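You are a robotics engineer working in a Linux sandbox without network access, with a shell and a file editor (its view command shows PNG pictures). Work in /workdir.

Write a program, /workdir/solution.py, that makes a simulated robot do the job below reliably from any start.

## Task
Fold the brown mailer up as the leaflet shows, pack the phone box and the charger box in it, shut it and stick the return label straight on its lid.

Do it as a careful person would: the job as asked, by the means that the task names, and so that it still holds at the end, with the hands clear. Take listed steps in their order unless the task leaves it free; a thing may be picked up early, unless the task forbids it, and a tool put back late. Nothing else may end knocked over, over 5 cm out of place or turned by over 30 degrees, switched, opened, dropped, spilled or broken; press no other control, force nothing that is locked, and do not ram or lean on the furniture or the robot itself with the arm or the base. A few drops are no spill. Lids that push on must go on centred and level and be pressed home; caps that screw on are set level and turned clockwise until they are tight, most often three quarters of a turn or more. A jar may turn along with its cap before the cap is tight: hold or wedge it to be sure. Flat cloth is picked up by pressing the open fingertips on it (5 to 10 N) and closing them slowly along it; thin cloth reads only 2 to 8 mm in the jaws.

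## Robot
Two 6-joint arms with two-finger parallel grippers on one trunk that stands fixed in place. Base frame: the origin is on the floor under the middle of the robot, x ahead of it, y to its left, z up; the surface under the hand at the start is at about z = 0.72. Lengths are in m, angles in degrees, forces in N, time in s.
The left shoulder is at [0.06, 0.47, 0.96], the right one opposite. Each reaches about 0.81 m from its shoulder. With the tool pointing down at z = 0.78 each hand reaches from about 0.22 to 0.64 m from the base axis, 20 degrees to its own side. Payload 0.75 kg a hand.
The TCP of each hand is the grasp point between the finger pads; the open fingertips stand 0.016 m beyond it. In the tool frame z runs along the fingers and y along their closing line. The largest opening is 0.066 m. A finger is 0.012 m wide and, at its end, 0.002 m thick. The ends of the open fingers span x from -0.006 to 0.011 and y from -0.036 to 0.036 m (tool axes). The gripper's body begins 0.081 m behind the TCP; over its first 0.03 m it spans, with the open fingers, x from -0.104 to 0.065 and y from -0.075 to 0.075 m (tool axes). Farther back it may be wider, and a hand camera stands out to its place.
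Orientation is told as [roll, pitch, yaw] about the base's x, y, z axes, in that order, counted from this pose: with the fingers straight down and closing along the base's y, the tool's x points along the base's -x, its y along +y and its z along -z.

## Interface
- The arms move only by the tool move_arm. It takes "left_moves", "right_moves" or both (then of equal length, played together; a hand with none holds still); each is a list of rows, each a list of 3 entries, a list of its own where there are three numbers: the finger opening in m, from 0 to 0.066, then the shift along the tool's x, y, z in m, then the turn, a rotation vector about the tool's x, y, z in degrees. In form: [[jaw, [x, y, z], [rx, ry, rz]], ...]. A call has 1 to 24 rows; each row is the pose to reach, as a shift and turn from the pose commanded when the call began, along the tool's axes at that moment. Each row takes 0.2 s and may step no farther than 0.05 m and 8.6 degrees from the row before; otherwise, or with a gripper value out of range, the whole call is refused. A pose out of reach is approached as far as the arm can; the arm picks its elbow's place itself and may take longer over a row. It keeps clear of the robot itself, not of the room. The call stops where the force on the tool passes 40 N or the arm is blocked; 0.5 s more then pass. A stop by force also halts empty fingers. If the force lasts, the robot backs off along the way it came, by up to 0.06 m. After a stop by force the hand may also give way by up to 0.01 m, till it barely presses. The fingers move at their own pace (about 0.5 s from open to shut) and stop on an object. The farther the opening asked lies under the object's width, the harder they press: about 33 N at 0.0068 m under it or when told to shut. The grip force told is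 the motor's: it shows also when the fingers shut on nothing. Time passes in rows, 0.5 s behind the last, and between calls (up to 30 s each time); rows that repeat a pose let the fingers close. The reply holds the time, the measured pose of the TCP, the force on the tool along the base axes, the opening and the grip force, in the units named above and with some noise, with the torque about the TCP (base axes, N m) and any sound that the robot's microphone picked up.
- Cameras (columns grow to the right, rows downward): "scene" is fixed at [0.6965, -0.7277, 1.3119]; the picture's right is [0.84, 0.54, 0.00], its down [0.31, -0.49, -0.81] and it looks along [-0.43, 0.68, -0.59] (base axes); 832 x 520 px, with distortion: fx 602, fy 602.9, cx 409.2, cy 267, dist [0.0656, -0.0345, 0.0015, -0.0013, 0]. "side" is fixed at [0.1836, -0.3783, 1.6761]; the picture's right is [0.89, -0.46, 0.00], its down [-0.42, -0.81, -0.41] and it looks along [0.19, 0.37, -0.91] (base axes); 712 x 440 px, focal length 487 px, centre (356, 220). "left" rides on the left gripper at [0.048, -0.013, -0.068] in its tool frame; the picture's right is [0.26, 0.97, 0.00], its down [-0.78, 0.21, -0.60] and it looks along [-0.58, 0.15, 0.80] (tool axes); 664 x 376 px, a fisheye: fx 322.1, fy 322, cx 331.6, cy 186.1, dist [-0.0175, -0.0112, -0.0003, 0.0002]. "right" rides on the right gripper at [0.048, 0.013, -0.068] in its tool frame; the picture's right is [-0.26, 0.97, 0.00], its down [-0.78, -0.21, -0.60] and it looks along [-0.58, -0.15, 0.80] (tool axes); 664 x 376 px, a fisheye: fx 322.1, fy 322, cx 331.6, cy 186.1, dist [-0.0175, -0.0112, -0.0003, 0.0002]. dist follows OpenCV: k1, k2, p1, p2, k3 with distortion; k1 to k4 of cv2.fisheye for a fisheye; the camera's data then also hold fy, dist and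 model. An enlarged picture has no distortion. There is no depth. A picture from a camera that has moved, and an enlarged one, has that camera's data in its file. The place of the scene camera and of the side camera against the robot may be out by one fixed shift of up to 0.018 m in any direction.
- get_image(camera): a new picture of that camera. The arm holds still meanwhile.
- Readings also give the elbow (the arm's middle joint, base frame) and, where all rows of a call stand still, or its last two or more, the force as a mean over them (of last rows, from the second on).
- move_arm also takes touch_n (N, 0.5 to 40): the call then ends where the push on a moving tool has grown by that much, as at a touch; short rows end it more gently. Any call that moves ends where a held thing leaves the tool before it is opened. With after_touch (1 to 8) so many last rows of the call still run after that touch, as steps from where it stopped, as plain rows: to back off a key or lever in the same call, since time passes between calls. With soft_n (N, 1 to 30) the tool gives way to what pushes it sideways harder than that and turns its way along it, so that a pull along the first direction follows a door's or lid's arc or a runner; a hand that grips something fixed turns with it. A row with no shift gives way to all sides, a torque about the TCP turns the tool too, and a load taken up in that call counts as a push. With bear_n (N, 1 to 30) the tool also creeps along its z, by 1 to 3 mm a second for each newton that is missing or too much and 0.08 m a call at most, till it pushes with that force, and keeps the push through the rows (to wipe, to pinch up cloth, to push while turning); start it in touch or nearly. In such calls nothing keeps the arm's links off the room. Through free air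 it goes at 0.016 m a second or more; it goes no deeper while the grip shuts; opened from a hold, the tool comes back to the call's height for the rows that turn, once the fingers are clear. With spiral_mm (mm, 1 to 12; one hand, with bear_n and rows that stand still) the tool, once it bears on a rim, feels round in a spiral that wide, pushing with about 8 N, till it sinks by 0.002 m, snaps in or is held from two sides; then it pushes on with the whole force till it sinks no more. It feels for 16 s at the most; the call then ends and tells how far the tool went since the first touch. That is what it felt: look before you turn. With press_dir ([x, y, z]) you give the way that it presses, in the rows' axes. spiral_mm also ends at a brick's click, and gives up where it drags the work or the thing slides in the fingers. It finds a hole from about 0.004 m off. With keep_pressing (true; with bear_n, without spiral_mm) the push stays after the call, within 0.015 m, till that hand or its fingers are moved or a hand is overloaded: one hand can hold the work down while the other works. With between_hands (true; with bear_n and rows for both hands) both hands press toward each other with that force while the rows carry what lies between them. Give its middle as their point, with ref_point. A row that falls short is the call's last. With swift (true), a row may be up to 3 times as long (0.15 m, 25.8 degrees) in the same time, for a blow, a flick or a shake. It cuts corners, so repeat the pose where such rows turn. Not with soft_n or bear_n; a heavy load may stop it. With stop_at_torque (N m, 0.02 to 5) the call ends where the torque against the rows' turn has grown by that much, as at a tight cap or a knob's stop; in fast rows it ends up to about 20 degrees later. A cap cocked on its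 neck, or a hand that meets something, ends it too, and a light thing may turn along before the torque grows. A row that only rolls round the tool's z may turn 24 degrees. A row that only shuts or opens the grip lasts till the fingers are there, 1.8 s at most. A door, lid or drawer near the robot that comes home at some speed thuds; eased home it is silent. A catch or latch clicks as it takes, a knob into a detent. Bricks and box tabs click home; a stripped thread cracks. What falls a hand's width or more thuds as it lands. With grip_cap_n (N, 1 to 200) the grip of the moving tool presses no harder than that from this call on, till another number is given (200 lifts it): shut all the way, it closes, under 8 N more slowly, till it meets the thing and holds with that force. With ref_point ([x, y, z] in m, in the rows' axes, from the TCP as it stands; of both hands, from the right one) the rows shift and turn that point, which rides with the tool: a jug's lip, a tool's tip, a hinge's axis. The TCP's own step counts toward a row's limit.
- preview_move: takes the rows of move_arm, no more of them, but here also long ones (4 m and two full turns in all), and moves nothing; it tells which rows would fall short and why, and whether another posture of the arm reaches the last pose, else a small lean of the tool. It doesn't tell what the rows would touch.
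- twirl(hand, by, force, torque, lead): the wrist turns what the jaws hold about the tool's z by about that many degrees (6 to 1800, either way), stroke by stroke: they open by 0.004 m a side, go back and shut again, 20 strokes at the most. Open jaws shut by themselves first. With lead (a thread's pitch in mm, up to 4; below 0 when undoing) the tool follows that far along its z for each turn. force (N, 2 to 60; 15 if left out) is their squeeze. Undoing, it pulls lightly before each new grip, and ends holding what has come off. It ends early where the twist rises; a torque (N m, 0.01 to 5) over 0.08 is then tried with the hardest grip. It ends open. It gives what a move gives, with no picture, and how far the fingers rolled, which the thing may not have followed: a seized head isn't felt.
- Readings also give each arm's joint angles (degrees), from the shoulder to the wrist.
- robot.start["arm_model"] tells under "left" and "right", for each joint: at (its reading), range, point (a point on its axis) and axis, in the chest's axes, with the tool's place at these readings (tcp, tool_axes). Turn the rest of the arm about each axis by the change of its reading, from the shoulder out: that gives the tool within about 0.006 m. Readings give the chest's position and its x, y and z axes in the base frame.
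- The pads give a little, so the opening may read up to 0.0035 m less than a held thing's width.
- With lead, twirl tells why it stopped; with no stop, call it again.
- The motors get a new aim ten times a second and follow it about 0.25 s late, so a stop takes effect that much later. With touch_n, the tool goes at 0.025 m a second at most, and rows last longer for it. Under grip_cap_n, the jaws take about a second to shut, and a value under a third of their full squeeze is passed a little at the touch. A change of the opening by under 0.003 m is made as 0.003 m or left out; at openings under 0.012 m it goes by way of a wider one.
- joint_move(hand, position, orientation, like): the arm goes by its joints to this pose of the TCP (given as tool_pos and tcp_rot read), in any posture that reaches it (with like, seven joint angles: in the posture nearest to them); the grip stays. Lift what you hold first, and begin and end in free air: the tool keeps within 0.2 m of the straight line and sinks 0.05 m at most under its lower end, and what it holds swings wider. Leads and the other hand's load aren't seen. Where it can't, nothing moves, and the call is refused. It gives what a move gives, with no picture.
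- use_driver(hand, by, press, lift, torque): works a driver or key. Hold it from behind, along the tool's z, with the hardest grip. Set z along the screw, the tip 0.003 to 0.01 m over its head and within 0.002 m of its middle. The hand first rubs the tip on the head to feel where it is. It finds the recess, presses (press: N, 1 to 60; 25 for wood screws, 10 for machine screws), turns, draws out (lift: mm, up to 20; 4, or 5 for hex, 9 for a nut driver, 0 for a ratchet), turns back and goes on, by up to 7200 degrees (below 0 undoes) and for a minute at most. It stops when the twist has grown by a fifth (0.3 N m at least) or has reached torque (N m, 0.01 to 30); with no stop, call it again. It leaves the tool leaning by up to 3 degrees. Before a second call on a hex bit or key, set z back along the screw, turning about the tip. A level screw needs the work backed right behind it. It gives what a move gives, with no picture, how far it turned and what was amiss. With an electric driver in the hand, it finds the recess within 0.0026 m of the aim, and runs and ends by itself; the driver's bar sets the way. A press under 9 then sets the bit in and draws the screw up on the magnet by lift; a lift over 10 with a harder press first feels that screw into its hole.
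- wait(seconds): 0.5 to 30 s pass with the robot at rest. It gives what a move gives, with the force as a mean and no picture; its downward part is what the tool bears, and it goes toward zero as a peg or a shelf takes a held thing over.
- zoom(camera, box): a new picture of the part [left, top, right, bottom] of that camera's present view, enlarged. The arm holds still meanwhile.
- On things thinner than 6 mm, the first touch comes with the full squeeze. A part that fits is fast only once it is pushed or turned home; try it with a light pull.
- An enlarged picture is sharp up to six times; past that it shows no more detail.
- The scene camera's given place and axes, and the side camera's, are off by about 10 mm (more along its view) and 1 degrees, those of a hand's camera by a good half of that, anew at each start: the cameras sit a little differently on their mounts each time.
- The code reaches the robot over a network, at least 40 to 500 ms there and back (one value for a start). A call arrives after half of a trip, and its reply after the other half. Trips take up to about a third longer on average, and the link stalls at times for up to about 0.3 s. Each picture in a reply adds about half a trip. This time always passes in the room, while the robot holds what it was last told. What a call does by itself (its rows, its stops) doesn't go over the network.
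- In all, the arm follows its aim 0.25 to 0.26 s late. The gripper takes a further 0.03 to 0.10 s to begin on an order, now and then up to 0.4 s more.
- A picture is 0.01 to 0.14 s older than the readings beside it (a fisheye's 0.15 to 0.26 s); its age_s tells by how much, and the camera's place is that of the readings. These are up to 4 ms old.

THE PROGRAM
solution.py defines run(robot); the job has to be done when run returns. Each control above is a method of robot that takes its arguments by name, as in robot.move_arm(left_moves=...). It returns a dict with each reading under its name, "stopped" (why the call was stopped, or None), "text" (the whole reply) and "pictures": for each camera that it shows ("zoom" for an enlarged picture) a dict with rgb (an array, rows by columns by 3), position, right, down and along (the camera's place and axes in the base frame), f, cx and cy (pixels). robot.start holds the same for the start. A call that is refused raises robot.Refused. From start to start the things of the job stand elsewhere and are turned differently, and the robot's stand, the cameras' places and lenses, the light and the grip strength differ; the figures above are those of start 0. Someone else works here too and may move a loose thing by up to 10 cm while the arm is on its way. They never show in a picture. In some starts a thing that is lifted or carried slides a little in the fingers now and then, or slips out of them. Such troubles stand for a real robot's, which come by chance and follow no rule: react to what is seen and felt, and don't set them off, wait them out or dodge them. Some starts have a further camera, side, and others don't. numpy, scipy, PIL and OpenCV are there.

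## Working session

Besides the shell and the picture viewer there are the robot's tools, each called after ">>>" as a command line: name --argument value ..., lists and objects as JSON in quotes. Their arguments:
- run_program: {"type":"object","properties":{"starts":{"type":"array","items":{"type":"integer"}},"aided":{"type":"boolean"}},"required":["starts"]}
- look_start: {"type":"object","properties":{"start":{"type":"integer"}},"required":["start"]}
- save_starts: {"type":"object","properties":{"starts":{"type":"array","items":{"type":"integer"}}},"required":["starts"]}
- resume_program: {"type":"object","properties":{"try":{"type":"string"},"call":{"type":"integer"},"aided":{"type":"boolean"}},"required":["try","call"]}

Start 0 reads:
time: 0.0
left_tool_pos: [0.3862, 0.1575, 0.9705]
left_tcp_rot: [0.9, 0.9, -0.3]
left_contact_force: [-0.3, -0.4, -0.3]
left_wrist_torque: [-0.02, -0.01, 0.02]
left_gripper_width: 0.066
left_grasp_force: 0.0
left_joint angles: [43.8, 20.4, 0.0, 79.2, 0.0, 81.7, 43.5]
left_elbow: [0.1762, 0.3589, 1.22]
right_tool_pos: [0.3758, -0.1817, 0.9535]
right_tcp_rot: [-0.9, 0.9, 0.1]
right_contact_force: [1.4, 0.7, -1.0]
right_wrist_torque: [0.0, 0.04, -0.01]
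right_gripper_width: 0.066
right_grasp_force: 0.1
right_joint angles: [42.4, 16.5, 0.0, 88.5, 0.0, 76.3, 42.2]
right_elbow: [0.165, -0.3741, 1.2309]
chest position: [-0.0001, 0.0001, 0.9602]
chest axes: [[1.0, -0.0002, 0.0], [0.0002, 1.0, 0.0], [0.0, 0.0, 1.0]]
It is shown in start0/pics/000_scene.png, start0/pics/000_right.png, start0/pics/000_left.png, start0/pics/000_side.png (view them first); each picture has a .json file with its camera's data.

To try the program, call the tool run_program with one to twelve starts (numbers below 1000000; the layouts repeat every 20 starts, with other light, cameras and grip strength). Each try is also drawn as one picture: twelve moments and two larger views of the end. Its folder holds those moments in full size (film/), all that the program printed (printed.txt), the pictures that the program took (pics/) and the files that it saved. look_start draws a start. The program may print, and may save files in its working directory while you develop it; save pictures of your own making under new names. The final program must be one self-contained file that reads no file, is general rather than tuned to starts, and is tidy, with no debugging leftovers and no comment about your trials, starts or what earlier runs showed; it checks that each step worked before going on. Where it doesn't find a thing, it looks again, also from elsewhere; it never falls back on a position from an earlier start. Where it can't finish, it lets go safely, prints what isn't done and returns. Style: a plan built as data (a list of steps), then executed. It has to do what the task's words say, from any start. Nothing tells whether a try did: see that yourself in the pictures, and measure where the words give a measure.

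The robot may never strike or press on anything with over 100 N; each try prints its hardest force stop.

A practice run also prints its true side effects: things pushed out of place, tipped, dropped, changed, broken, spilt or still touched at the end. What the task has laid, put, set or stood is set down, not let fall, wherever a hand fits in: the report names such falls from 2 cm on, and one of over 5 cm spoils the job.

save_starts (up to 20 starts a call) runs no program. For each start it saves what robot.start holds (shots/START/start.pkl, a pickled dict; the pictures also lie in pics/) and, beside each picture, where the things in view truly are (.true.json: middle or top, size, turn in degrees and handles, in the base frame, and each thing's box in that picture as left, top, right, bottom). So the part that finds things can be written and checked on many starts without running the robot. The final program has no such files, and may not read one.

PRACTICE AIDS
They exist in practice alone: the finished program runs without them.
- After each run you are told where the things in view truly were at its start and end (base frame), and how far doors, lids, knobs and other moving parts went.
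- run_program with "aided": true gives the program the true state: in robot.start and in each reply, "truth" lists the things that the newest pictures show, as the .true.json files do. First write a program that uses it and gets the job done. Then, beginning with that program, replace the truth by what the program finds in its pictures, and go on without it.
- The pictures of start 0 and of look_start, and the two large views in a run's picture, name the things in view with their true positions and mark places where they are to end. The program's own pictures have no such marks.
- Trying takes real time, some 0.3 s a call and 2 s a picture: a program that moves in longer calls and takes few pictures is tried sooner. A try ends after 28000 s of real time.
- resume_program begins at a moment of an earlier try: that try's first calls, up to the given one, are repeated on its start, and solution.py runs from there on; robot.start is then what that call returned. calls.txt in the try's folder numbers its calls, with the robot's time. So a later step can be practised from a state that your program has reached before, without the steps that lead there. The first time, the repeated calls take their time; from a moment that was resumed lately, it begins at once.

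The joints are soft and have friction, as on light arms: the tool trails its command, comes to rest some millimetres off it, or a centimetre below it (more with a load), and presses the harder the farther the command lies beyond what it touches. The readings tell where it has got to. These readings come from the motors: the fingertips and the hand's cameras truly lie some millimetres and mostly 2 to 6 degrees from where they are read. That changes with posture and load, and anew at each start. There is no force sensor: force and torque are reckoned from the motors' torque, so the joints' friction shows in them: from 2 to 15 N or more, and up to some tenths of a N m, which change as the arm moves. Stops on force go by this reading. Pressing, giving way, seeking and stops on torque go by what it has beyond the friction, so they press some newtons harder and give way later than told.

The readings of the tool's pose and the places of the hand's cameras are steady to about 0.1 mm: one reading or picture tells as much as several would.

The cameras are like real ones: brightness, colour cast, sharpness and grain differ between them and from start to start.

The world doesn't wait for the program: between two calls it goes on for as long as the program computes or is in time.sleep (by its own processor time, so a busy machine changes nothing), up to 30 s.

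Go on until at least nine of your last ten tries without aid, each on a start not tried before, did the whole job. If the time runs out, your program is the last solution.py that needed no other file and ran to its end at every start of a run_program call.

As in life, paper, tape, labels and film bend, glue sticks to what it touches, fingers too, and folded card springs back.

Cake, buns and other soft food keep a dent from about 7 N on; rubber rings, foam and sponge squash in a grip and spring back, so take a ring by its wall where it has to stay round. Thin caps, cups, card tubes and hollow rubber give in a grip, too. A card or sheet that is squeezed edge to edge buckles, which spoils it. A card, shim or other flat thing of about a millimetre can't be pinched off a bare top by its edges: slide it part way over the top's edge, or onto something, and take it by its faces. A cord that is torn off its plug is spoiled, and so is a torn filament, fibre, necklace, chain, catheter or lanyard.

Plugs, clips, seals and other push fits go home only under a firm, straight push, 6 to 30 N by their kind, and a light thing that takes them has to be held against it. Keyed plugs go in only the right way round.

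```bash
cd /workdir; ls -laR . | head -50; cat start0/pics/*.json; nproc; free -g; python3 -c "import cv2,scipy,numpy;print(cv2.__version__,scipy.__version__,numpy.__version__)"
```

```text
.:
total 16
drwxr-xr-x  4 agent agent 4096 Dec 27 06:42 .
drwxr-xr-x 22 root  root  4096 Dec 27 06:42 ..
drwxr-xr-x  2 agent agent 4096 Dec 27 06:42 pics
drwxr-xr-x  3 agent agent 4096 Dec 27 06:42 start0

./pics:
total 8
drwxr-xr-x 2 agent agent 4096 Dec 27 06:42 .
drwxr-xr-x 4 agent agent 4096 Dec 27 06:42 ..

./start0:
total 12
drwxr-xr-x 3 agent agent 4096 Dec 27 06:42 .
drwxr-xr-x 4 agent agent 4096 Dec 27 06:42 ..
drwxr-xr-x 2 agent agent 4096 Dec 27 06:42 pics

./start0/pics:
total 1856
drwxr-xr-x 2 agent agent   4096 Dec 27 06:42 .
drwxr-xr-x 3 agent agent   4096 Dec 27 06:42 ..
-rw-r--r-- 1 agent agent    275 Jan  1  1970 000_left.json
-rw-r--r-- 1 agent agent 370776 Jan  1  1970 000_left.png
-rw-r--r-- 1 agent agent    279 Jan  1  1970 000_right.json
-rw-r--r-- 1 agent agent 369401 Jan  1  1970 000_right.png
-rw-r--r-- 1 agent agent    277 Jan  1  1970 000_scene.json
-rw-r--r-- 1 agent agent 647618 Jan  1  1970 000_scene.png
-rw-r--r-- 1 agent agent    199 Jan  1  1970 000_side.json
-rw-r--r-- 1 agent agent 477364 Jan  1  1970 000_side.png
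{"position": [0.3397, 0.1448, 1.0382], "right": [-0.2504, 0.968, 0.0194], "down": [0.7857, 0.1915, 0.5883], "along": [0.5657, 0.1625, -0.8084], "f": 322.1, "cx": 331.6, "cy": 186.1, "fy": 322.0, "dist": [-0.0175, -0.0112, -0.0003, 0.0002], "model": "fisheye", "age_s": 0.162}{"position": [0.3273, -0.1672, 1.0226], "right": [0.2548, 0.9668, -0.0185], "down": [0.7847, -0.1955, 0.5883], "along": [0.5651, -0.1644, -0.8084], "f": 322.1, "cx": 331.6, "cy": 186.1, "fy": 322.0, "dist": [-0.0175, -0.0112, -0.0003, 0.0002], "model": "fisheye", "age_s": 0.153}{"position": [0.6965, -0.7277, 1.3119], "right": [0.8438, 0.5367, 0.0], "down": [0.3148, -0.4949, -0.8099], "along": [-0.4347, 0.6834, -0.5865], "f": 602.0, "cx": 409.2, "cy": 267.0, "fy": 602.9, "dist": [0.0656, -0.0345, 0.0015, -0.0013, 0], "model": "radial", "age_s": 0.132}{"position": [0.1836, -0.3783, 1.6761], "right": [0.8893, -0.4572, 0.0], "down": [-0.4164, -0.8099, -0.4132], "along": [0.1889, 0.3675, -0.9106], "f": 487.0, "cx": 356.0, "cy": 220.0, "age_s": 0.123}2
               total        used        free      shared  buff/cache   available
Mem:               3           0           3           0           0           3
Swap:              0           0           0
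4.12.0 1.16.1 2.3.5
```

View /workdir/start0/pics/000_scene.png

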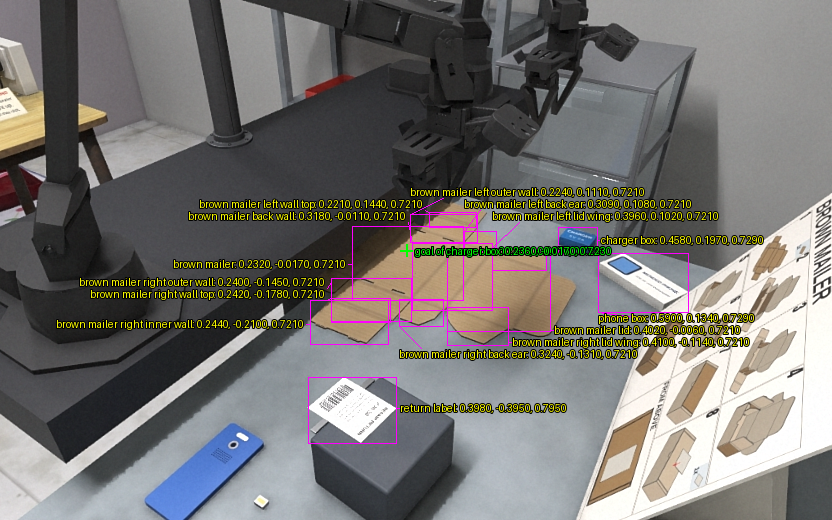

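View /workdir/start0/pics/000_right.png

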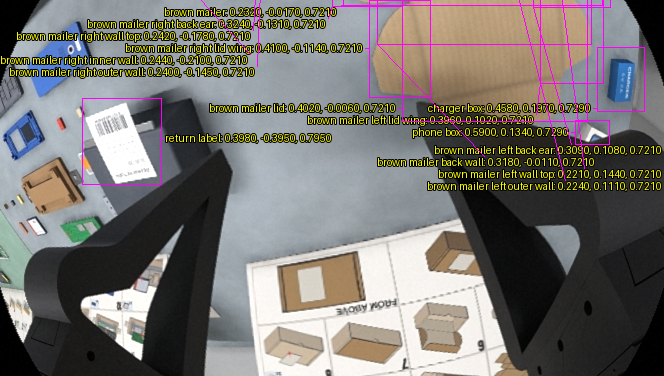

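View /workdir/start0/pics/000_left.png

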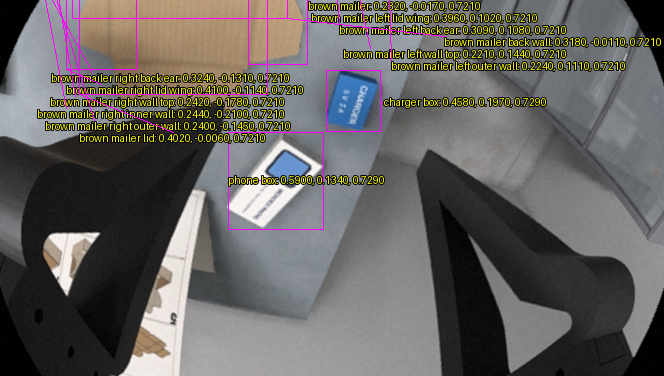

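View /workdir/start0/pics/000_side.png

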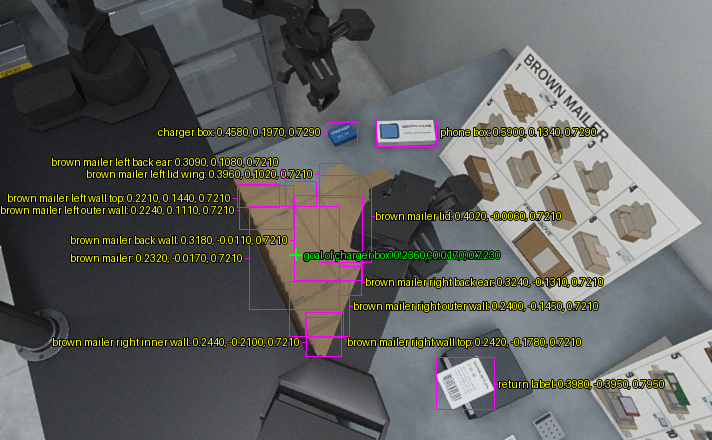

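>>> save_starts --starts '[0,1,2,3,4,5,6,7,8,9,10,11,12,13,14,15,16,17,18,19]'

```text
shots/0: start.pkl, pics/000_scene.true.json, pics/000_right.true.json, pics/000_left.true.json, pics/000_side.true.json
shots/1: start.pkl, pics/000_scene.true.json, pics/000_right.true.json, pics/000_left.true.json, pics/000_side.true.json
shots/2: start.pkl, pics/000_scene.true.json, pics/000_right.true.json, pics/000_left.true.json, pics/000_side.true.json
shots/3: start.pkl, pics/000_scene.true.json, pics/000_right.true.json, pics/000_left.true.json, pics/000_side.true.json
shots/4: start.pkl, pics/000_scene.true.json, pics/000_right.true.json, pics/000_left.true.json, pics/000_side.true.json
shots/5: start.pkl, pics/000_scene.true.json, pics/000_right.true.json, pics/000_left.true.json, pics/000_side.true.json
shots/6: start.pkl, pics/000_scene.true.json, pics/000_right.true.json, pics/000_left.true.json, pics/000_side.true.json
shots/7: start.pkl, pics/000_scene.true.json, pics/000_right.true.json, pics/000_left.true.json, pics/000_side.true.json
shots/8: start.pkl, pics/000_scene.true.json, pics/000_right.true.json, pics/000_left.true.json, pics/000_side.true.json
shots/9: start.pkl, pics/000_scene.true.json, pics/000_right.true.json, pics/000_left.true.json, pics/000_side.true.json
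shots/10: start.pkl, pics/000_scene.true.json, pics/000_right.true.json, pics/000_left.true.json, pics/000_side.true.json
shots/11: start.pkl, pics/000_scene.true.json, pics/000_right.true.json, pics/000_left.true.json, pics/000_side.true.json
shots/12: start.pkl, pics/000_scene.true.json, pics/000_right.true.json, pics/000_left.true.json, pics/000_side.true.json
shots/13: start.pkl, pics/000_scene.true.json, pics/000_right.true.json, pics/000_left.true.json, pics/000_side.true.json
shots/14: start.pkl, pics/000_scene.true.json, pics/000_right.true.json, pics/000_left.true.json, pics/000_side.true.json
shots/15: start.pkl, pics/000_scene.true.json, pics/000_right.true.json, pics/000_left.true.json, pics/000_side.true.json
shots/16: start.pkl, pics/000_scene.true.json, pics/000_right.true.json, pics/000_left.true.json, pics/000_side.true.json
shots/17: start.pkl, pics/000_scene.true.json, pics/000_right.true.json, pics/000_left.true.json, pics/000_side.true.json
shots/18: start.pkl, pics/000_scene.true.json, pics/000_right.true.json, pics/000_left.true.json, pics/000_side.true.json
shots/19: start.pkl, pics/000_scene.true.json, pics/000_right.true.json, pics/000_left.true.json, pics/000_side.true.json
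```

```bash
cd /workdir; ls shots/0 shots/0/pics; cat shots/0/pics/000_scene.true.json; echo; python3 -c "
import pickle
d=pickle.load(open('shots/0/start.pkl','rb'))
for k,v in d.items():
    if k=='pictures':
        for c,p in v.items(): print(c,{a:(b if a!='rgb' else b.shape) for a,b in p.items()})
    else: print(k,':',v)
"
```

```text
shots/0:
pics
start.pkl

shots/0/pics:
000_left.json
000_left.png
000_left.true.json
000_right.json
000_right.png
000_right.true.json
000_scene.json
000_scene.png
000_scene.true.json
000_side.json
000_side.png
000_side.true.json
{"time_s": 0.0, "things": [{"name": "brown mailer", "centre": [0.232, -0.017, 0.721], "size": [0.196, 0.113, 0.003], "yaw": -86.0, "tilt": 0, "foot_top_z": [0.72, 0.723], "box": [352, 226, 463, 300]}, {"name": "phone box", "centre": [0.59, 0.134, 0.729], "size": [0.132, 0.058, 0.018], "yaw": -25.0, "tilt": 0, "foot_top_z": [0.72, 0.738], "box": [598, 253, 688, 312]}, {"name": "brown mailer inside", "top": [0.236, -0.017, 0.723], "size": [0.152, 0.086], "yaw": -86.0}, {"name": "charger box", "centre": [0.458, 0.197, 0.729], "size": [0.056, 0.04, 0.018], "yaw": -1.0, "tilt": 0, "foot_top_z": [0.72, 0.738], "box": [558, 227, 597, 254]}, {"name": "return label", "centre": [0.398, -0.395, 0.795], "size": [0.06, 0.08, 0.0], "yaw": -94.0, "tilt": 0, "foot_top_z": [0.795, 0.796], "box": [308, 377, 396, 443]}, {"name": "brown mailer right back ear", "centre": [0.324, -0.131, 0.721], "handles": [[0.321, -0.151, 0.721]], "moves": "turns", "axis": [-1.0, -0.06, 0.0], "pivot": [0.324, -0.106, 0.721], "now": 0.0, "shut_open": [90.0, 0.0], "box": [399, 299, 443, 326]}, {"name": "brown mailer right lid wing", "centre": [0.41, -0.114, 0.721], "handles": [[0.423, -0.134, 0.721]], "moves": "turns", "axis": [-1.0, -0.06, 0.0],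 "pivot": [0.406, -0.093, 0.721], "now": 0.0, "shut_open": [90.0, 0.0], "box": [447, 307, 508, 345]}, {"name": "brown mailer left lid wing", "centre": [0.396, 0.102, 0.721], "handles": [[0.406, 0.123, 0.721]], "moves": "turns", "axis": [1.0, 0.06, 0.0], "pivot": [0.395, 0.081, 0.721], "now": 0.0, "shut_open": [90.0, 0.0], "box": [492, 248, 546, 270]}, {"name": "brown mailer left back ear", "centre": [0.309, 0.108, 0.721], "handles": [[0.303, 0.127, 0.721]], "moves": "turns", "axis": [1.0, 0.06, 0.0], "pivot": [0.312, 0.083, 0.721], "now": 0.0, "shut_open": [90.0, 0.0], "box": [464, 231, 496, 251]}, {"name": "brown mailer right wall top", "centre": [0.242, -0.178, 0.721], "moves": "turns", "axis": [-1.0, -0.06, 0.0], "pivot": [0.242, -0.174, 0.721], "now": 0.0, "shut_open": [90.0, 0.0], "box": [331, 298, 390, 322]}, {"name": "brown mailer right inner wall", "centre": [0.244, -0.21, 0.721], "handles": [[0.246, -0.231, 0.721]], "moves": "turns", "axis": [-1.0, -0.06, 0.0], "pivot": [0.242, -0.181, 0.721], "now": 0.0, "shut_open": [90.0, 0.0], "box": [310, 300, 388, 344]}, {"name": "brown mailer right outer wall", "centre": [0.24, -0.145, 0.721], "moves": "turns", "axis": [-1.0, -0.06, 0.0], "pivot": [0.238, -0.115, 0.721], "now": -0.0, "shut_open": [90.0, 0.0], "box": [331, 278, 411, 321]}, {"name": "brown mailer lid", "centre": [0.402, -0.006, 0.721], "moves": "turns", "axis": [0.06, -1.0, 0.0], "pivot": [0.347, -0.01, 0.721], "now": -0.0, "shut_open": [90.0, 0.0], "box": [447, 254, 550, 331]}, {"name": "brown mailer back wall", "centre": [0.318, -0.011, 0.721], "moves": "turns", "axis": [0.06, -1.0, 0.0], "pivot": [0.288, -0.013, 0.721], "now": -0.0, "shut_open": [90.0, 0.0], "box": [412, 243, 492, 310]}, {"name": "brown mailer left wall top", "centre": [0.221, 0.144, 0.721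], "moves": "turns", "axis": [1.0, 0.06, 0.0], "pivot": [0.222, 0.14, 0.721], "now": 0.0, "shut_open": [90.0, 0.0], "box": [429, 212, 476, 227]}, {"name": "brown mailer left outer wall", "centre": [0.224, 0.111, 0.721], "moves": "turns", "axis": [1.0, 0.06, 0.0], "pivot": [0.225, 0.081, 0.721], "now": -0.0, "shut_open": [90.0, 0.0], "box": [410, 214, 477, 242]}]}
stopped : None
text : time: 0.0
left_tool_pos: [0.3862, 0.1575, 0.9705]
left_tcp_rot: [0.9, 0.9, -0.3]
left_contact_force: [-0.3, -0.4, -0.3]
left_wrist_torque: [-0.02, -0.01, 0.02]
left_gripper_width: 0.066
left_grasp_force: 0.0
left_joint angles: [43.8, 20.4, 0.0, 79.2, 0.0, 81.7, 43.5]
left_elbow: [0.1762, 0.3589, 1.22]
right_tool_pos: [0.3758, -0.1817, 0.9535]
right_tcp_rot: [-0.9, 0.9, 0.1]
right_contact_force: [1.4, 0.7, -1.0]
right_wrist_torque: [0.0, 0.04, -0.01]
right_gripper_width: 0.066
right_grasp_force: 0.1
right_joint angles: [42.4, 16.5, 0.0, 88.5, 0.0, 76.3, 42.2]
right_elbow: [0.165, -0.3741, 1.2309]
chest position: [-0.0001, 0.0001, 0.9602]
chest axes: [[1.0, -0.0002, 0.0], [0.0002, 1.0, 0.0], [0.0, 0.0, 1.0]]
time : 0.0
left_tool_pos : [0.3862, 0.1575, 0.9705]
left_tcp_rot : [0.9, 0.9, -0.3]
left_contact_force : [-0.3, -0.4, -0.3]
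left_wrist_torque : [-0.02, -0.01, 0.02]
left_gripper_width : 0.066
left_grasp_force : 0.0
left_joint angles : [43.8, 20.4, 0.0, 79.2, 0.0, 81.7, 43.5]
left_elbow : [0.1762, 0.3589, 1.22]
right_tool_pos : [0.3758, -0.1817, 0.9535]
right_tcp_rot : [-0.9, 0.9, 0.1]
right_contact_force : [1.4, 0.7, -1.0]
right_wrist_torque : [0.0, 0.04, -0.01]
right_gripper_width : 0.066
right_grasp_force : 0.1
right_joint angles : [42.4, 16.5, 0.0, 88.5, 0.0, 76.3, 42.2]
right_elbow : [0.165, -0.3741, 1.2309]
chest position : [-0.0001, 0.0001, 0.9602]
chest axes : [[1.0, -0.0002, 0.0], [0.0002, 1.0, 0.0], [0.0, 0.0, 1.0]]
scene {'position': array([ 0.6965, -0.7277,  1.3119]), 'right': array([0.8438, 0.5367, 0.    ]), 'down': array([ 0.3148, -0.4949, -0.8099]), 'along': array([-0.4347,  0.6834, -0.5865]), 'f': 602.0, 'cx': 409.2, 'cy': 267.0, 'fy': 602.9, 'dist': array([ 0.0656, -0.0345,  0.0015, -0.0013,  0.    ]), 'model': 'radial', 'age_s': 0.132, 'rgb': (520, 832, 3)}
right {'position': array([ 0.3273, -0.1672,  1.0226]), 'right': array([ 0.2548,  0.9668, -0.0185]), 'down': array([ 0.7847, -0.1955,  0.5883]), 'along': array([ 0.5651, -0.1644, -0.8084]), 'f': 322.1, 'cx': 331.6, 'cy': 186.1, 'fy': 322.0, 'dist': array([-0.0175, -0.0112, -0.0003,  0.0002]), 'model': 'fisheye', 'age_s': 0.153, 'rgb': (376, 664, 3)}
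left {'position': array([0.3397, 0.1448, 1.0382]), 'right': array([-0.2504,  0.968 ,  0.0194]), 'down': array([0.7857, 0.1915, 0.5883]), 'along': array([ 0.5657,  0.1625, -0.8084]), 'f': 322.1, 'cx': 331.6, 'cy': 186.1, 'fy': 322.0, 'dist': array([-0.0175, -0.0112, -0.0003,  0.0002]), 'model': 'fisheye', 'age_s': 0.162, 'rgb': (376, 664, 3)}
side {'position': array([ 0.1836, -0.3783,  1.6761]), 'right': array([ 0.8893, -0.4572,  0.    ]), 'down': array([-0.4164, -0.8099, -0.4132]), 'along': array([ 0.1889,  0.3675, -0.9106]), 'f': 487.0, 'cx': 356.0, 'cy': 220.0, 'age_s': 0.123, 'rgb': (440, 712, 3)}
arm_model : {'left': {'at': [43.78, 20.4, 0.0, 79.24, -0.03, 81.66, 43.49], 'range': [[-175.0, 175.0], [-104.0, 70.0], [0.0, 0.0], [2.0, 178.0], [-175.0, 175.0], [-105.0, 126.0], [-175.0, 175.0]], 'point': [[0.06, 0.47, -0.0481], [0.06, 0.47, 0.0], [0.06, 0.47, 0.0], [0.1758, 0.359, 0.2604], [0.3182, 0.2226, 0.2269], [0.3893, 0.1544, 0.2102], [0.3877, 0.1561, 0.1055]], 'axis': [[0.0, 0.0, -1.0], [0.6919, 0.722, 0.0], [0.0, 0.0, 0.0], [0.6919, 0.722, 0.0], [-0.7118, 0.6821, 0.1675], [0.692, 0.7219, 0.0006], [0.016, -0.0161, 0.9997]], 'slides': [False, False, False, False, False, False, False], 'tcp': [0.3862, 0.1576, 0.0105], 'tool_axes': [[-0.9999, 0.0043, 0.0152], [0.0046, 0.9999, 0.016], [-0.0152, 0.0161, -0.9998]]}, 'right': {'at': [42.41, 16.49, 0.0, 88.5, -0.02, 76.27, 42.25], 'range': [[-175.0, 175.0], [-104.0, 70.0], [0.0, 0.0], [2.0, 178.0], [-175.0, 175.0], [-105.0, 126.0], [-175.0, 175.0]], 'point': [[0.06, -0.47, -0.048], [0.06, -0.47, 0.0], [0.06, -0.47, 0.0], [0.165, -0.3741, 0.2708], [0.3077, -0.2438, 0.219], [0.379, -0.1786, 0.1932], [0.3773, -0.1802, 0.0885]], 'axis': [[0.0, 0.0, 1.0], [-0.6744, 0.7383, 0.0], [0.0, 0.0, 0.0], [-0.6744, 0.7383, 0.0], [0.7132,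 0.6515, -0.2586], [-0.6745, 0.7383, -0.0004], [-0.0159, -0.0151, -0.9998]], 'slides': [False, False, False, False, False, False, False], 'tcp': [0.3759, -0.1816, -0.0065], 'tool_axes': [[-0.9999, -0.0021, 0.0152], [-0.0023, 0.9999, -0.0151], [-0.0151, -0.0151, -0.9998]]}}
```

View /workdir/shots/0/pics/000_scene.png

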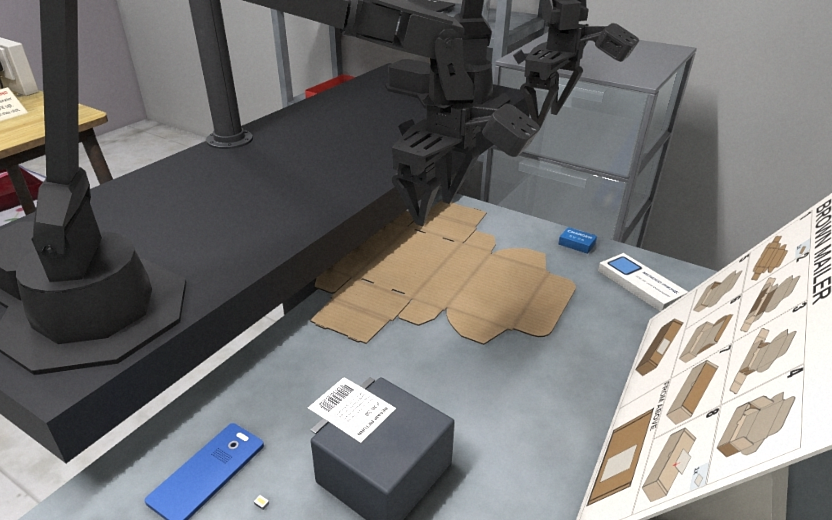

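```bash
cd /workdir; cat > tab.py <<'E'
import json,glob,pickle
for s in range(20):
    T={}
    for f in glob.glob(f'shots/{s}/pics/*.true.json'):
        for t in json.load(open(f))['things']: T[t['name']]=t
    d=pickle.load(open(f'shots/{s}/start.pkl','rb'))
    print(s,list(d['pictures']),d['pictures']['scene']['position'],d['pictures']['side']['position'] if 'side' in d['pictures'] else '',d['left_tool_pos'],d['right_tool_pos'])
    for n,t in T.items():
        if 'size' in t: print('   ',n,t.get('centre',t.get('top')),t['size'],t['yaw'])
    print('   ',[n.replace('brown mailer ','') for n,t in T.items() if 'size' not in t])
E
python3 tab.py
cat > solution.py <<'E'
def run(robot):
    robot.zoom(camera='side',box=[430,40,710,290])
    robot.zoom(camera='side',box=[480,60,600,160])
    robot.zoom(camera='side',box=[560,110,700,220])
    robot.zoom(camera='side',box=[440,110,580,220])
    robot.zoom(camera='side',box=[500,180,640,290])
    robot.zoom(camera='scene',box=[300,190,590,360])
    robot.zoom(camera='scene',box=[290,360,470,520])
    r=robot.zoom(camera='scene',box=[570,190,832,520])
    print(r['text']); print({k:(v if k!='rgb' else v.shape) for k,v in r['pictures']['zoom'].items()})
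    print([x for x in dir(robot) if not x.startswith('_')])
E
```

```text
0 ['scene', 'right', 'left', 'side'] [ 0.6965 -0.7277  1.3119] [ 0.1836 -0.3783  1.6761] [0.3862, 0.1575, 0.9705] [0.3758, -0.1817, 0.9535]
    brown mailer [0.232, -0.017, 0.721] [0.196, 0.113, 0.003] -86.0
    phone box [0.59, 0.134, 0.729] [0.132, 0.058, 0.018] -25.0
    brown mailer inside [0.236, -0.017, 0.723] [0.152, 0.086] -86.0
    charger box [0.458, 0.197, 0.729] [0.056, 0.04, 0.018] -1.0
    return label [0.398, -0.395, 0.795] [0.06, 0.08, 0.0] -94.0
    ['right back ear', 'right lid wing', 'left lid wing', 'left back ear', 'right wall top', 'right inner wall', 'right outer wall', 'lid', 'back wall', 'left wall top', 'left outer wall']
1 ['scene', 'right', 'left', 'side'] [0.2327 0.5333 1.4692] [ 0.1378 -0.2027  1.6956] [0.3333, 0.1165, 0.9821] [0.4459, -0.2278, 0.9491]
    brown mailer [0.282, -0.057, 0.721] [0.196, 0.113, 0.003] -65.0
    phone box [0.543, 0.197, 0.729] [0.132, 0.058, 0.018] -96.0
    brown mailer inside [0.286, -0.055, 0.723] [0.152, 0.086] -65.0
    charger box [0.353, 0.224, 0.729] [0.056, 0.04, 0.018] -21.0
    return label [0.373, -0.357, 0.795] [0.06, 0.08, 0.0] -66.0
    label feeder [0.412, -0.34, 0.757] [0.12, 0.118, 0.075] -66.0
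    ['right inner wall', 'right wall top', 'right back ear', 'right outer wall', 'left back ear', 'left lid wing', 'right lid wing', 'left outer wall', 'left wall top', 'left inner wall']
2 ['scene', 'right', 'left', 'side'] [-0.076   0.2835  1.5459] [ 0.0671 -0.0959  2.032 ] [0.3643, 0.2046, 0.988] [0.3316, -0.121, 1.0214]
    brown mailer [0.263, -0.011, 0.721] [0.196, 0.113, 0.003] -106.0
    phone box [0.521, 0.186, 0.729] [0.132, 0.058, 0.018] -61.0
    brown mailer inside [0.267, -0.012, 0.723] [0.152, 0.086] -106.0
    charger box [0.412, 0.263, 0.729] [0.056, 0.04, 0.018] -58.0
    return label [0.425, -0.266, 0.795] [0.06, 0.08, 0.0] -121.0
    ['left inner wall', 'left wall top', 'left outer wall', 'left back ear', 'right back ear', 'right lid wing', 'back wall', 'left front ear', 'right outer wall', 'lid', 'left lid wing']
3 ['scene', 'right', 'left', 'side'] [0.8094 0.5932 1.3673] [-0.0418 -0.2455  2.0105] [0.4372, 0.2443, 0.9778] [0.3355, -0.1066, 0.9709]
    brown mailer [0.291, 0.025, 0.721] [0.196, 0.113, 0.003] -67.0
    phone box [0.612, 0.268, 0.729] [0.132, 0.058, 0.018] 71.0
    brown mailer inside [0.295, 0.027, 0.723] [0.152, 0.086] -67.0
    charger box [0.291, 0.282, 0.729] [0.056, 0.04, 0.018] -110.0
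    return label [0.421, -0.241, 0.795] [0.06, 0.08, 0.0] -73.0
    label feeder [0.462, -0.228, 0.757] [0.12, 0.118, 0.075] -73.0
    ['right outer wall', 'right wall top', 'right inner wall', 'right front ear', 'left lid wing', 'right back ear', 'left back ear', 'tuck flap', 'front wall', 'lid']
4 ['scene', 'right', 'left', 'side'] [-0.0735 -0.567   1.7965] [ 0.0485 -0.0034  2.003 ] [0.4025, 0.2169, 0.9965] [0.3335, -0.1141, 0.9873]
    brown mailer [0.294, 0.004, 0.721] [0.196, 0.113, 0.003] -84.0
    phone box [0.471, 0.245, 0.729] [0.132, 0.058, 0.018] 47.0
    brown mailer inside [0.298, 0.004, 0.723] [0.152, 0.086] -84.0
    charger box [0.588, 0.176, 0.729] [0.056, 0.04, 0.018] 5.0
    return label [0.452, -0.274, 0.795] [0.06, 0.08, 0.0] -110.0
    ['right outer wall', 'right wall top', 'right back ear', 'right inner wall', 'right front ear', 'left back ear', 'left lid wing', 'back wall', 'right lid wing', 'left inner wall', 'left wall top']
5 ['scene', 'right', 'left', 'side'] [0.1408 0.6667 1.3107] [0.078  0.1487 1.6512] [0.3559, 0.2183, 0.9721] [0.3392, -0.0956, 1.0069]
    brown mailer [0.275, 0.039, 0.721] [0.196, 0.113, 0.003] -120.0
    phone box [0.508, 0.264, 0.729] [0.132, 0.058, 0.018] 86.0
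    brown mailer inside [0.278, 0.037, 0.723] [0.152, 0.086] -120.0
    charger box [0.41, 0.29, 0.729] [0.056, 0.04, 0.018] -76.0
    return label [0.424, -0.303, 0.795] [0.06, 0.08, 0.0] -102.0
    ['left inner wall', 'left wall top', 'left outer wall', 'left front ear', 'left back ear', 'right back ear', 'right lid wing', 'back wall', 'lid', 'right outer wall', 'right wall top']
6 ['scene', 'right', 'left', 'side'] [ 0.6177 -0.4816  1.373 ] [0.2229 0.03   1.7028] [0.3702, 0.4432, 0.9791] [0.2872, -0.015, 1.0557]
    brown mailer [0.268, 0.11, 0.721] [0.196, 0.113, 0.003] -76.0
    phone box [0.469, 0.361, 0.729] [0.132, 0.058, 0.018] -170.0
    brown mailer inside [0.272, 0.111, 0.723] [0.152, 0.086] -76.0
    charger box [0.34, 0.324, 0.729] [0.056, 0.04, 0.018] -48.0
    return label [0.443, -0.177, 0.795] [0.06, 0.08, 0.0] -80.0
    ['left lid wing', 'left back ear', 'left inner wall', 'right outer wall', 'right wall top', 'right inner wall', 'left wall top', 'right front ear', 'right back ear', 'left outer wall', 'front wall']
7 ['scene', 'right', 'left', 'side'] [-0.1088  0.4774  1.4166] [ 0.168  -0.0965  1.696 ] [0.4826, 0.338, 0.9846] [0.2828, -0.0512, 0.9269]
    brown mailer [0.357, 0.071, 0.721] [0.196, 0.113, 0.003] -106.0
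    phone box [0.569, 0.298, 0.729] [0.132, 0.058, 0.018] 69.0
    brown mailer inside [0.361, 0.07, 0.723] [0.152, 0.086] -106.0
    charger box [0.314, 0.309, 0.729] [0.056, 0.04, 0.018] -54.0
    return label [0.478, -0.252, 0.795] [0.06, 0.08, 0.0] -70.0
    ['right outer wall', 'right wall top', 'right front ear', 'right inner wall', 'right back ear', 'front wall', 'back wall', 'left inner wall', 'right lid wing', 'left wall top', 'left outer wall']
8 ['scene', 'right', 'left', 'side'] [0.0293 0.3337 1.5788] [ 0.0069 -0.2032  2.0119] [0.3722, 0.1898, 0.9931] [0.3341, -0.114, 1.0303]
    brown mailer [0.291, 0.025, 0.721] [0.196, 0.113, 0.003] -82.0
    phone box [0.619, 0.235, 0.729] [0.132, 0.058, 0.018] 107.0
    brown mailer inside [0.295, 0.025, 0.723] [0.152, 0.086] -82.0
    charger box [0.382, 0.28, 0.729] [0.056, 0.04, 0.018] -125.0
    return label [0.442, -0.299, 0.795] [0.06, 0.08, 0.0] -64.0
    ['left back ear', 'left lid wing', 'left wall top', 'left outer wall', 'left inner wall', 'back wall', 'right outer wall', 'right wall top', 'right inner wall', 'lid', 'right back ear']
9 ['scene', 'right', 'left', 'side'] [0.3338 0.677  1.4488] [ 0.2497 -0.0523  1.782 ] [0.3151, 0.1623, 1.0554] [0.3756, -0.181, 1.0022]
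    brown mailer [0.342, -0.013, 0.721] [0.196, 0.113, 0.003] -113.0
    phone box [0.529, 0.198, 0.729] [0.132, 0.058, 0.018] 114.0
    brown mailer inside [0.345, -0.015, 0.723] [0.152, 0.086] -113.0
    charger box [0.266, 0.251, 0.729] [0.056, 0.04, 0.018] -116.0
    return label [0.485, -0.296, 0.795] [0.06, 0.08, 0.0] -103.0
    label feeder [0.526, -0.306, 0.757] [0.12, 0.118, 0.075] -103.0
    ['right back ear', 'right lid wing', 'right outer wall', 'right wall top', 'right inner wall', 'back wall', 'lid', 'right front ear', 'left front ear', 'left wall top']
10 ['scene', 'right', 'left', 'side'] [0.2791 0.6694 1.3931] [ 0.0716 -0.0736  1.6792] [0.3195, 0.1525, 1.0208] [0.3948, -0.1316, 0.9633]
    brown mailer [0.289, 0.064, 0.721] [0.196, 0.113, 0.003] -117.0
    phone box [0.588, 0.257, 0.729] [0.132, 0.058, 0.018] 97.0
    brown mailer inside [0.293, 0.062, 0.723] [0.152, 0.086] -117.0
    charger box [0.586, 0.107, 0.729] [0.056, 0.04, 0.018] 72.0
    return label [0.439, -0.277, 0.795] [0.06, 0.08, 0.0] -108.0
    label feeder [0.48, -0.29, 0.757] [0.12, 0.118, 0.075] -108.0
    ['right lid wing', 'right back ear', 'lid', 'tuck flap', 'back wall', 'right outer wall', 'right wall top', 'left outer wall', 'right inner wall', 'left wall top']
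11 ['scene', 'right', 'left', 'side'] [0.3004 0.7753 1.3521] [0.1057 0.0336 1.6874] [0.3601, 0.2124, 0.992] [0.2807, -0.0632, 0.9275]
    brown mailer [0.331, 0.017, 0.721] [0.196, 0.113, 0.003] -72.0
    phone box [0.518, 0.291, 0.729] [0.132, 0.058, 0.018] -125.0
    brown mailer inside [0.335, 0.018, 0.723] [0.152, 0.086] -72.0
    charger box [0.394, 0.333, 0.729] [0.056, 0.04, 0.018] 93.0
    return label [0.491, -0.229, 0.795] [0.06, 0.08, 0.0] -101.0
    ['front wall', 'right front ear', 'right outer wall', 'right wall top', 'right inner wall', 'right back ear', 'back wall', 'left front ear', 'left back ear', 'left wall top', 'left inner wall']
12 ['scene', 'right', 'left', 'side'] [0.3456 0.5422 1.4505] [ 0.2968 -0.2325  1.6802] [0.3246, 0.1402, 0.9866] [0.3701, -0.1924, 1.0064]
    brown mailer [0.328, -0.021, 0.721] [0.196, 0.113, 0.003] -113.0
    phone box [0.571, 0.211, 0.729] [0.132, 0.058, 0.018] 33.0
    brown mailer inside [0.331, -0.022, 0.723] [0.152, 0.086] -113.0
    charger box [0.436, 0.253, 0.729] [0.056, 0.04, 0.018] -24.0
    return label [0.437, -0.337, 0.795] [0.06, 0.08, 0.0] -107.0
    ['left front ear', 'left wall top', 'left outer wall', 'left inner wall', 'right back ear', 'right lid wing', 'front wall', 'left back ear', 'right outer wall', 'right wall top', 'right inner wall']
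13 ['scene', 'right', 'left', 'side'] [ 0.5305 -0.5768  1.379 ] [ 0.1327 -0.183   1.6583] [0.3708, 0.3089, 1.0351] [0.2863, -0.0028, 0.9261]
    brown mailer [0.252, 0.106, 0.721] [0.196, 0.113, 0.003] -96.0
    phone box [0.562, 0.277, 0.729] [0.132, 0.058, 0.018] 36.0
    brown mailer inside [0.256, 0.106, 0.723] [0.152, 0.086] -96.0
    charger box [0.413, 0.336, 0.729] [0.056, 0.04, 0.018] -155.0
    return label [0.358, -0.243, 0.795] [0.06, 0.08, 0.0] -94.0
    ['right outer wall', 'right back ear', 'right wall top', 'right inner wall', 'back wall', 'right front ear', 'right lid wing', 'front wall', 'lid', 'left back ear', 'left outer wall']
14 ['scene', 'right', 'left', 'side'] [0.1638 0.6775 1.4286] [0.0601 0.2294 2.0417] [0.3616, 0.2098, 0.9755] [0.349, -0.0428, 0.9707]
    brown mailer [0.276, 0.034, 0.721] [0.196, 0.113, 0.003] -64.0
    phone box [0.5, 0.26, 0.729] [0.132, 0.058, 0.018] 172.0
    brown mailer inside [0.279, 0.036, 0.723] [0.152, 0.086] -64.0
    charger box [0.534, 0.361, 0.729] [0.056, 0.04, 0.018] -98.0
    return label [0.308, -0.256, 0.795] [0.06, 0.08, 0.0] -99.0
    ['right outer wall', 'left lid wing', 'right back ear', 'right wall top', 'left back ear', 'right inner wall', 'back wall', 'right front ear', 'lid', 'right lid wing', 'front wall']
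15 ['scene', 'right', 'left', 'side'] [0.2725 0.9834 1.5338] [ 0.272  -0.0173  1.7275] [0.3763, 0.1818, 0.9878] [0.3259, -0.1357, 1.0448]
    brown mailer [0.336, 0.006, 0.721] [0.196, 0.113, 0.003] -94.0
    phone box [0.585, 0.256, 0.729] [0.132, 0.058, 0.018] -5.0
    brown mailer inside [0.34, 0.006, 0.723] [0.152, 0.086] -94.0
    charger box [0.393, 0.279, 0.729] [0.056, 0.04, 0.018] -71.0
    return label [0.501, -0.293, 0.795] [0.06, 0.08, 0.0] -61.0
    ['left inner wall', 'left wall top', 'left outer wall', 'left back ear', 'left front ear', 'left lid wing', 'right wall top', 'right outer wall', 'back wall', 'right inner wall', 'right back ear']
16 ['scene', 'right', 'left', 'side'] [ 0.3175 -0.5761  1.3681] [ 0.1448 -0.2708  1.9928] [0.3277, 0.3125, 1.0303] [0.3497, -0.03, 0.9825]
    brown mailer [0.332, 0.109, 0.721] [0.196, 0.113, 0.003] -75.0
    phone box [0.606, 0.345, 0.729] [0.132, 0.058, 0.018] 110.0
    brown mailer inside [0.336, 0.11, 0.723] [0.152, 0.086] -75.0
    charger box [0.371, 0.387, 0.729] [0.056, 0.04, 0.018] 49.0
    return label [0.522, -0.174, 0.795] [0.06, 0.08, 0.0] -90.0
    ['right outer wall', 'right wall top', 'right inner wall', 'right front ear', 'right back ear', 'front wall', 'left inner wall', 'back wall', 'left wall top', 'left outer wall', 'left back ear']
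17 ['scene', 'right', 'left', 'side'] [ 0.1303 -0.685   1.3326] [ 0.216  -0.181   1.6703] [0.3398, 0.0976, 1.0359] [0.3804, -0.1713, 0.9865]
    brown mailer [0.313, -0.054, 0.721] [0.196, 0.113, 0.003] -59.0
    phone box [0.5, 0.194, 0.729] [0.132, 0.058, 0.018] -15.0
    brown mailer inside [0.317, -0.052, 0.723] [0.152, 0.086] -59.0
    charger box [0.374, 0.24, 0.729] [0.056, 0.04, 0.018] 17.0
    return label [0.381, -0.337, 0.795] [0.06, 0.08, 0.0] -67.0
    label feeder [0.42, -0.32, 0.757] [0.12, 0.118, 0.075] -67.0
    ['right outer wall', 'right wall top', 'right inner wall', 'right front ear', 'right back ear', 'front wall', 'back wall', 'left back ear', 'right lid wing', 'left lid wing']
18 ['scene', 'right', 'left', 'side'] [-0.1139  0.505   1.7738] [ 0.2396 -0.3824  1.6419] [0.3448, 0.079, 1.0135] [0.3723, -0.3006, 1.0034]
    brown mailer [0.306, -0.139, 0.721] [0.196, 0.113, 0.003] -88.0
    phone box [0.481, 0.152, 0.729] [0.132, 0.058, 0.018] 87.0
    brown mailer inside [0.31, -0.139, 0.723] [0.152, 0.086] -88.0
    charger box [0.335, 0.189, 0.729] [0.056, 0.04, 0.018] -64.0
    return label [0.397, -0.373, 0.795] [0.06, 0.08, 0.0] -86.0
    label feeder [0.44, -0.37, 0.757] [0.12, 0.118, 0.075] -86.0
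    ['right back ear', 'right wall top', 'right outer wall', 'right inner wall', 'left inner wall', 'left wall top', 'right lid wing', 'left outer wall', 'left back ear', 'right front ear']
19 ['scene', 'right', 'left', 'side'] [ 0.3168 -0.6601  1.4096] [ 0.2267 -0.0718  1.6954] [0.3357, 0.1105, 1.0379] [0.3348, -0.1126, 1.0156]
    brown mailer [0.336, -0.048, 0.721] [0.196, 0.113, 0.003] -86.0
    phone box [0.507, 0.196, 0.729] [0.132, 0.058, 0.018] 116.0
    brown mailer inside [0.34, -0.048, 0.723] [0.152, 0.086] -86.0
    charger box [0.275, 0.219, 0.729] [0.056, 0.04, 0.018] -125.0
    return label [0.404, -0.301, 0.795] [0.06, 0.08, 0.0] -118.0
    ['right outer wall', 'right front ear', 'right wall top', 'front wall', 'right back ear', 'back wall', 'left wall top', 'left outer wall', 'left inner wall', 'right inner wall', 'left back ear']
```

>>> run_program --starts '[0]' --aided true

```text
start 0: the program ran to its end; ended at 1 s after 8 calls; force stops 0; side effects: none; picture: runs/002_start0/film.png
truly, at the start (base frame, m): brown mailer middle [0.232, -0.017, 0.721], turned -86.0 degrees; phone box middle [0.59, 0.134, 0.729], turned -25.0 degrees; brown mailer inside top [0.236, -0.017, 0.723], turned -86.0 degrees; charger box middle [0.458, 0.197, 0.729], turned -1.0 degrees; return label middle [0.398, -0.395, 0.795], turned -94.0 degrees; brown mailer right back ear middle [0.324, -0.131, 0.721], turned to 0.0 degrees (shut 90.0, open 0.0); brown mailer right lid wing middle [0.41, -0.114, 0.721], turned to 0.0 degrees (shut 90.0, open 0.0); brown mailer left lid wing middle [0.396, 0.102, 0.721], turned to 0.0 degrees (shut 90.0, open 0.0); brown mailer left back ear middle [0.309, 0.108, 0.721], turned to 0.0 degrees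 (shut 90.0, open 0.0); brown mailer right wall top middle [0.242, -0.178, 0.721], turned to 0.0 degrees (shut 90.0, open 0.0); brown mailer right inner wall middle [0.244, -0.21, 0.721], turned to 0.0 degrees (shut 90.0, open 0.0); brown mailer right outer wall middle [0.24, -0.145, 0.721], turned to -0.0 degrees (shut 90.0, open 0.0); brown mailer lid middle [0.402, -0.006, 0.721], turned to -0.0 degrees (shut 90.0, open 0.0); brown mailer back wall middle [0.318, -0.011, 0.721], turned to -0.0 degrees (shut 90.0, open 0.0); brown mailer left wall top middle [0.221, 0.144, 0.721], turned to 0.0 degrees (shut 90.0, open 0.0); brown mailer left outer wall middle [0.224, 0.111, 0.721], turned to -0.0 degrees (shut 90.0, open 0.0)
truly, at the end (base frame, m): brown mailer middle [0.232, -0.017, 0.721], turned -86.0 degrees; phone box middle [0.59, 0.134, 0.729], turned -25.0 degrees; brown mailer inside top [0.236, -0.017, 0.723], turned -86.0 degrees; charger box middle [0.458, 0.197, 0.729], turned -1.0 degrees; return label middle [0.398, -0.395, 0.795], turned -94.0 degrees; brown mailer right back ear middle [0.324, -0.131, 0.721], turned to 0.0 degrees (shut 90.0, open 0.0); brown mailer right lid wing middle [0.41, -0.114, 0.721], turned to 0.0 degrees (shut 90.0, open 0.0); brown mailer left lid wing middle [0.396, 0.102, 0.721], turned to 0.0 degrees (shut 90.0, open 0.0); brown mailer left back ear middle [0.309, 0.108, 0.721], turned to 0.0 degrees (shut 90.0, open 0.0); brown mailer right wall top middle [0.242, -0.178, 0.721], turned to 0.0 degrees (shut 90.0, open 0.0); brown mailer right inner wall middle [0.244, -0.21, 0.721], turned to 0.0 degrees (shut 90.0, open 0.0); brown mailer right outer wall middle [0.24, -0.145, 0.721], turned to -0.0 degrees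 (shut 90.0, open 0.0); brown mailer lid middle [0.402, -0.006, 0.721], turned to -0.0 degrees (shut 90.0, open 0.0); brown mailer back wall middle [0.318, -0.011, 0.721], turned to -0.0 degrees (shut 90.0, open 0.0); brown mailer left wall top middle [0.221, 0.144, 0.721], turned to 0.0 degrees (shut 90.0, open 0.0); brown mailer left outer wall middle [0.224, 0.111, 0.721], turned to -0.0 degrees (shut 90.0, open 0.0)
truly, parts that move: brown mailer right back ear turns from 90 (shut) to 0 (open) degrees: 0 at the start, 0 to 0 on the way, 0 at the end; brown mailer right lid wing turns from 90 (shut) to 0 (open) degrees: 0 at the start, 0 to 0 on the way, 0 at the end; brown mailer left lid wing turns from 90 (shut) to 0 (open) degrees: 0 at the start, 0 to 0 on the way, 0 at the end; brown mailer left back ear turns from 90 (shut) to 0 (open) degrees: 0 at the start, 0 to 0 on the way, 0 at the end; brown mailer right wall top turns from 90 (shut) to 0 (open) degrees: 0 at the start, 0 to 0 on the way, 0 at the end; brown mailer right inner wall turns from 90 (shut) to 0 (open) degrees: 0 at the start, 0 to 0 on the way, 0 at the end; brown mailer right outer wall turns from 90 (shut) to 0 (open) degrees: -0 at the start, -0 to -0 on the way, -0 at the end; brown mailer lid turns from 90 (shut) to 0 (open) degrees: -0 at the start, -0 to -0 on the way, -0 at the end
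1.59 times; it has an f, cx and cy of its own
{'position': array([ 0.6965, -0.7277,  1.3119]), 'right': array([0.8438, 0.5367, 0.    ]), 'down': array([ 0.3148, -0.4949, -0.8099]), 'along': array([-0.4347,  0.6834, -0.5865]), 'f': 958.7, 'cx': 155.1, 'cy': 122.0, 'age_s': 0.114, 'rgb': (518, 832, 3)}
['Refused', 'start']
```

```bash
cd /workdir; ls -R runs | head -60; cat runs/002_start0/calls.txt
```

```text
runs:
002_start0

runs/002_start0:
calls.txt
film
film.png
pics
printed.txt
solution.py

runs/002_start0/film:
00_0s.png
01_0s.png
02_0s.png
03_0s.png
04_0s.png
05_0s.png
06_1s.png
07_1s.png
08_1s.png
09_1s.png
10_1s.png
11_1s.png

runs/002_start0/pics:
000_left.json
000_left.png
000_right.json
000_right.png
000_scene.json
000_scene.png
000_side.json
000_side.png
001_zoom.json
001_zoom.png
002_zoom.json
002_zoom.png
003_zoom.json
003_zoom.png
004_zoom.json
004_zoom.png
005_zoom.json
005_zoom.png
006_zoom.json
006_zoom.png
007_zoom.json
007_zoom.png
008_zoom.json
008_zoom.png
1 0.1 s zoom
2 0.2 s zoom
3 0.2 s zoom
4 0.3 s zoom
5 0.4 s zoom
6 0.5 s zoom
7 0.6 s zoom
8 0.7 s zoom
```

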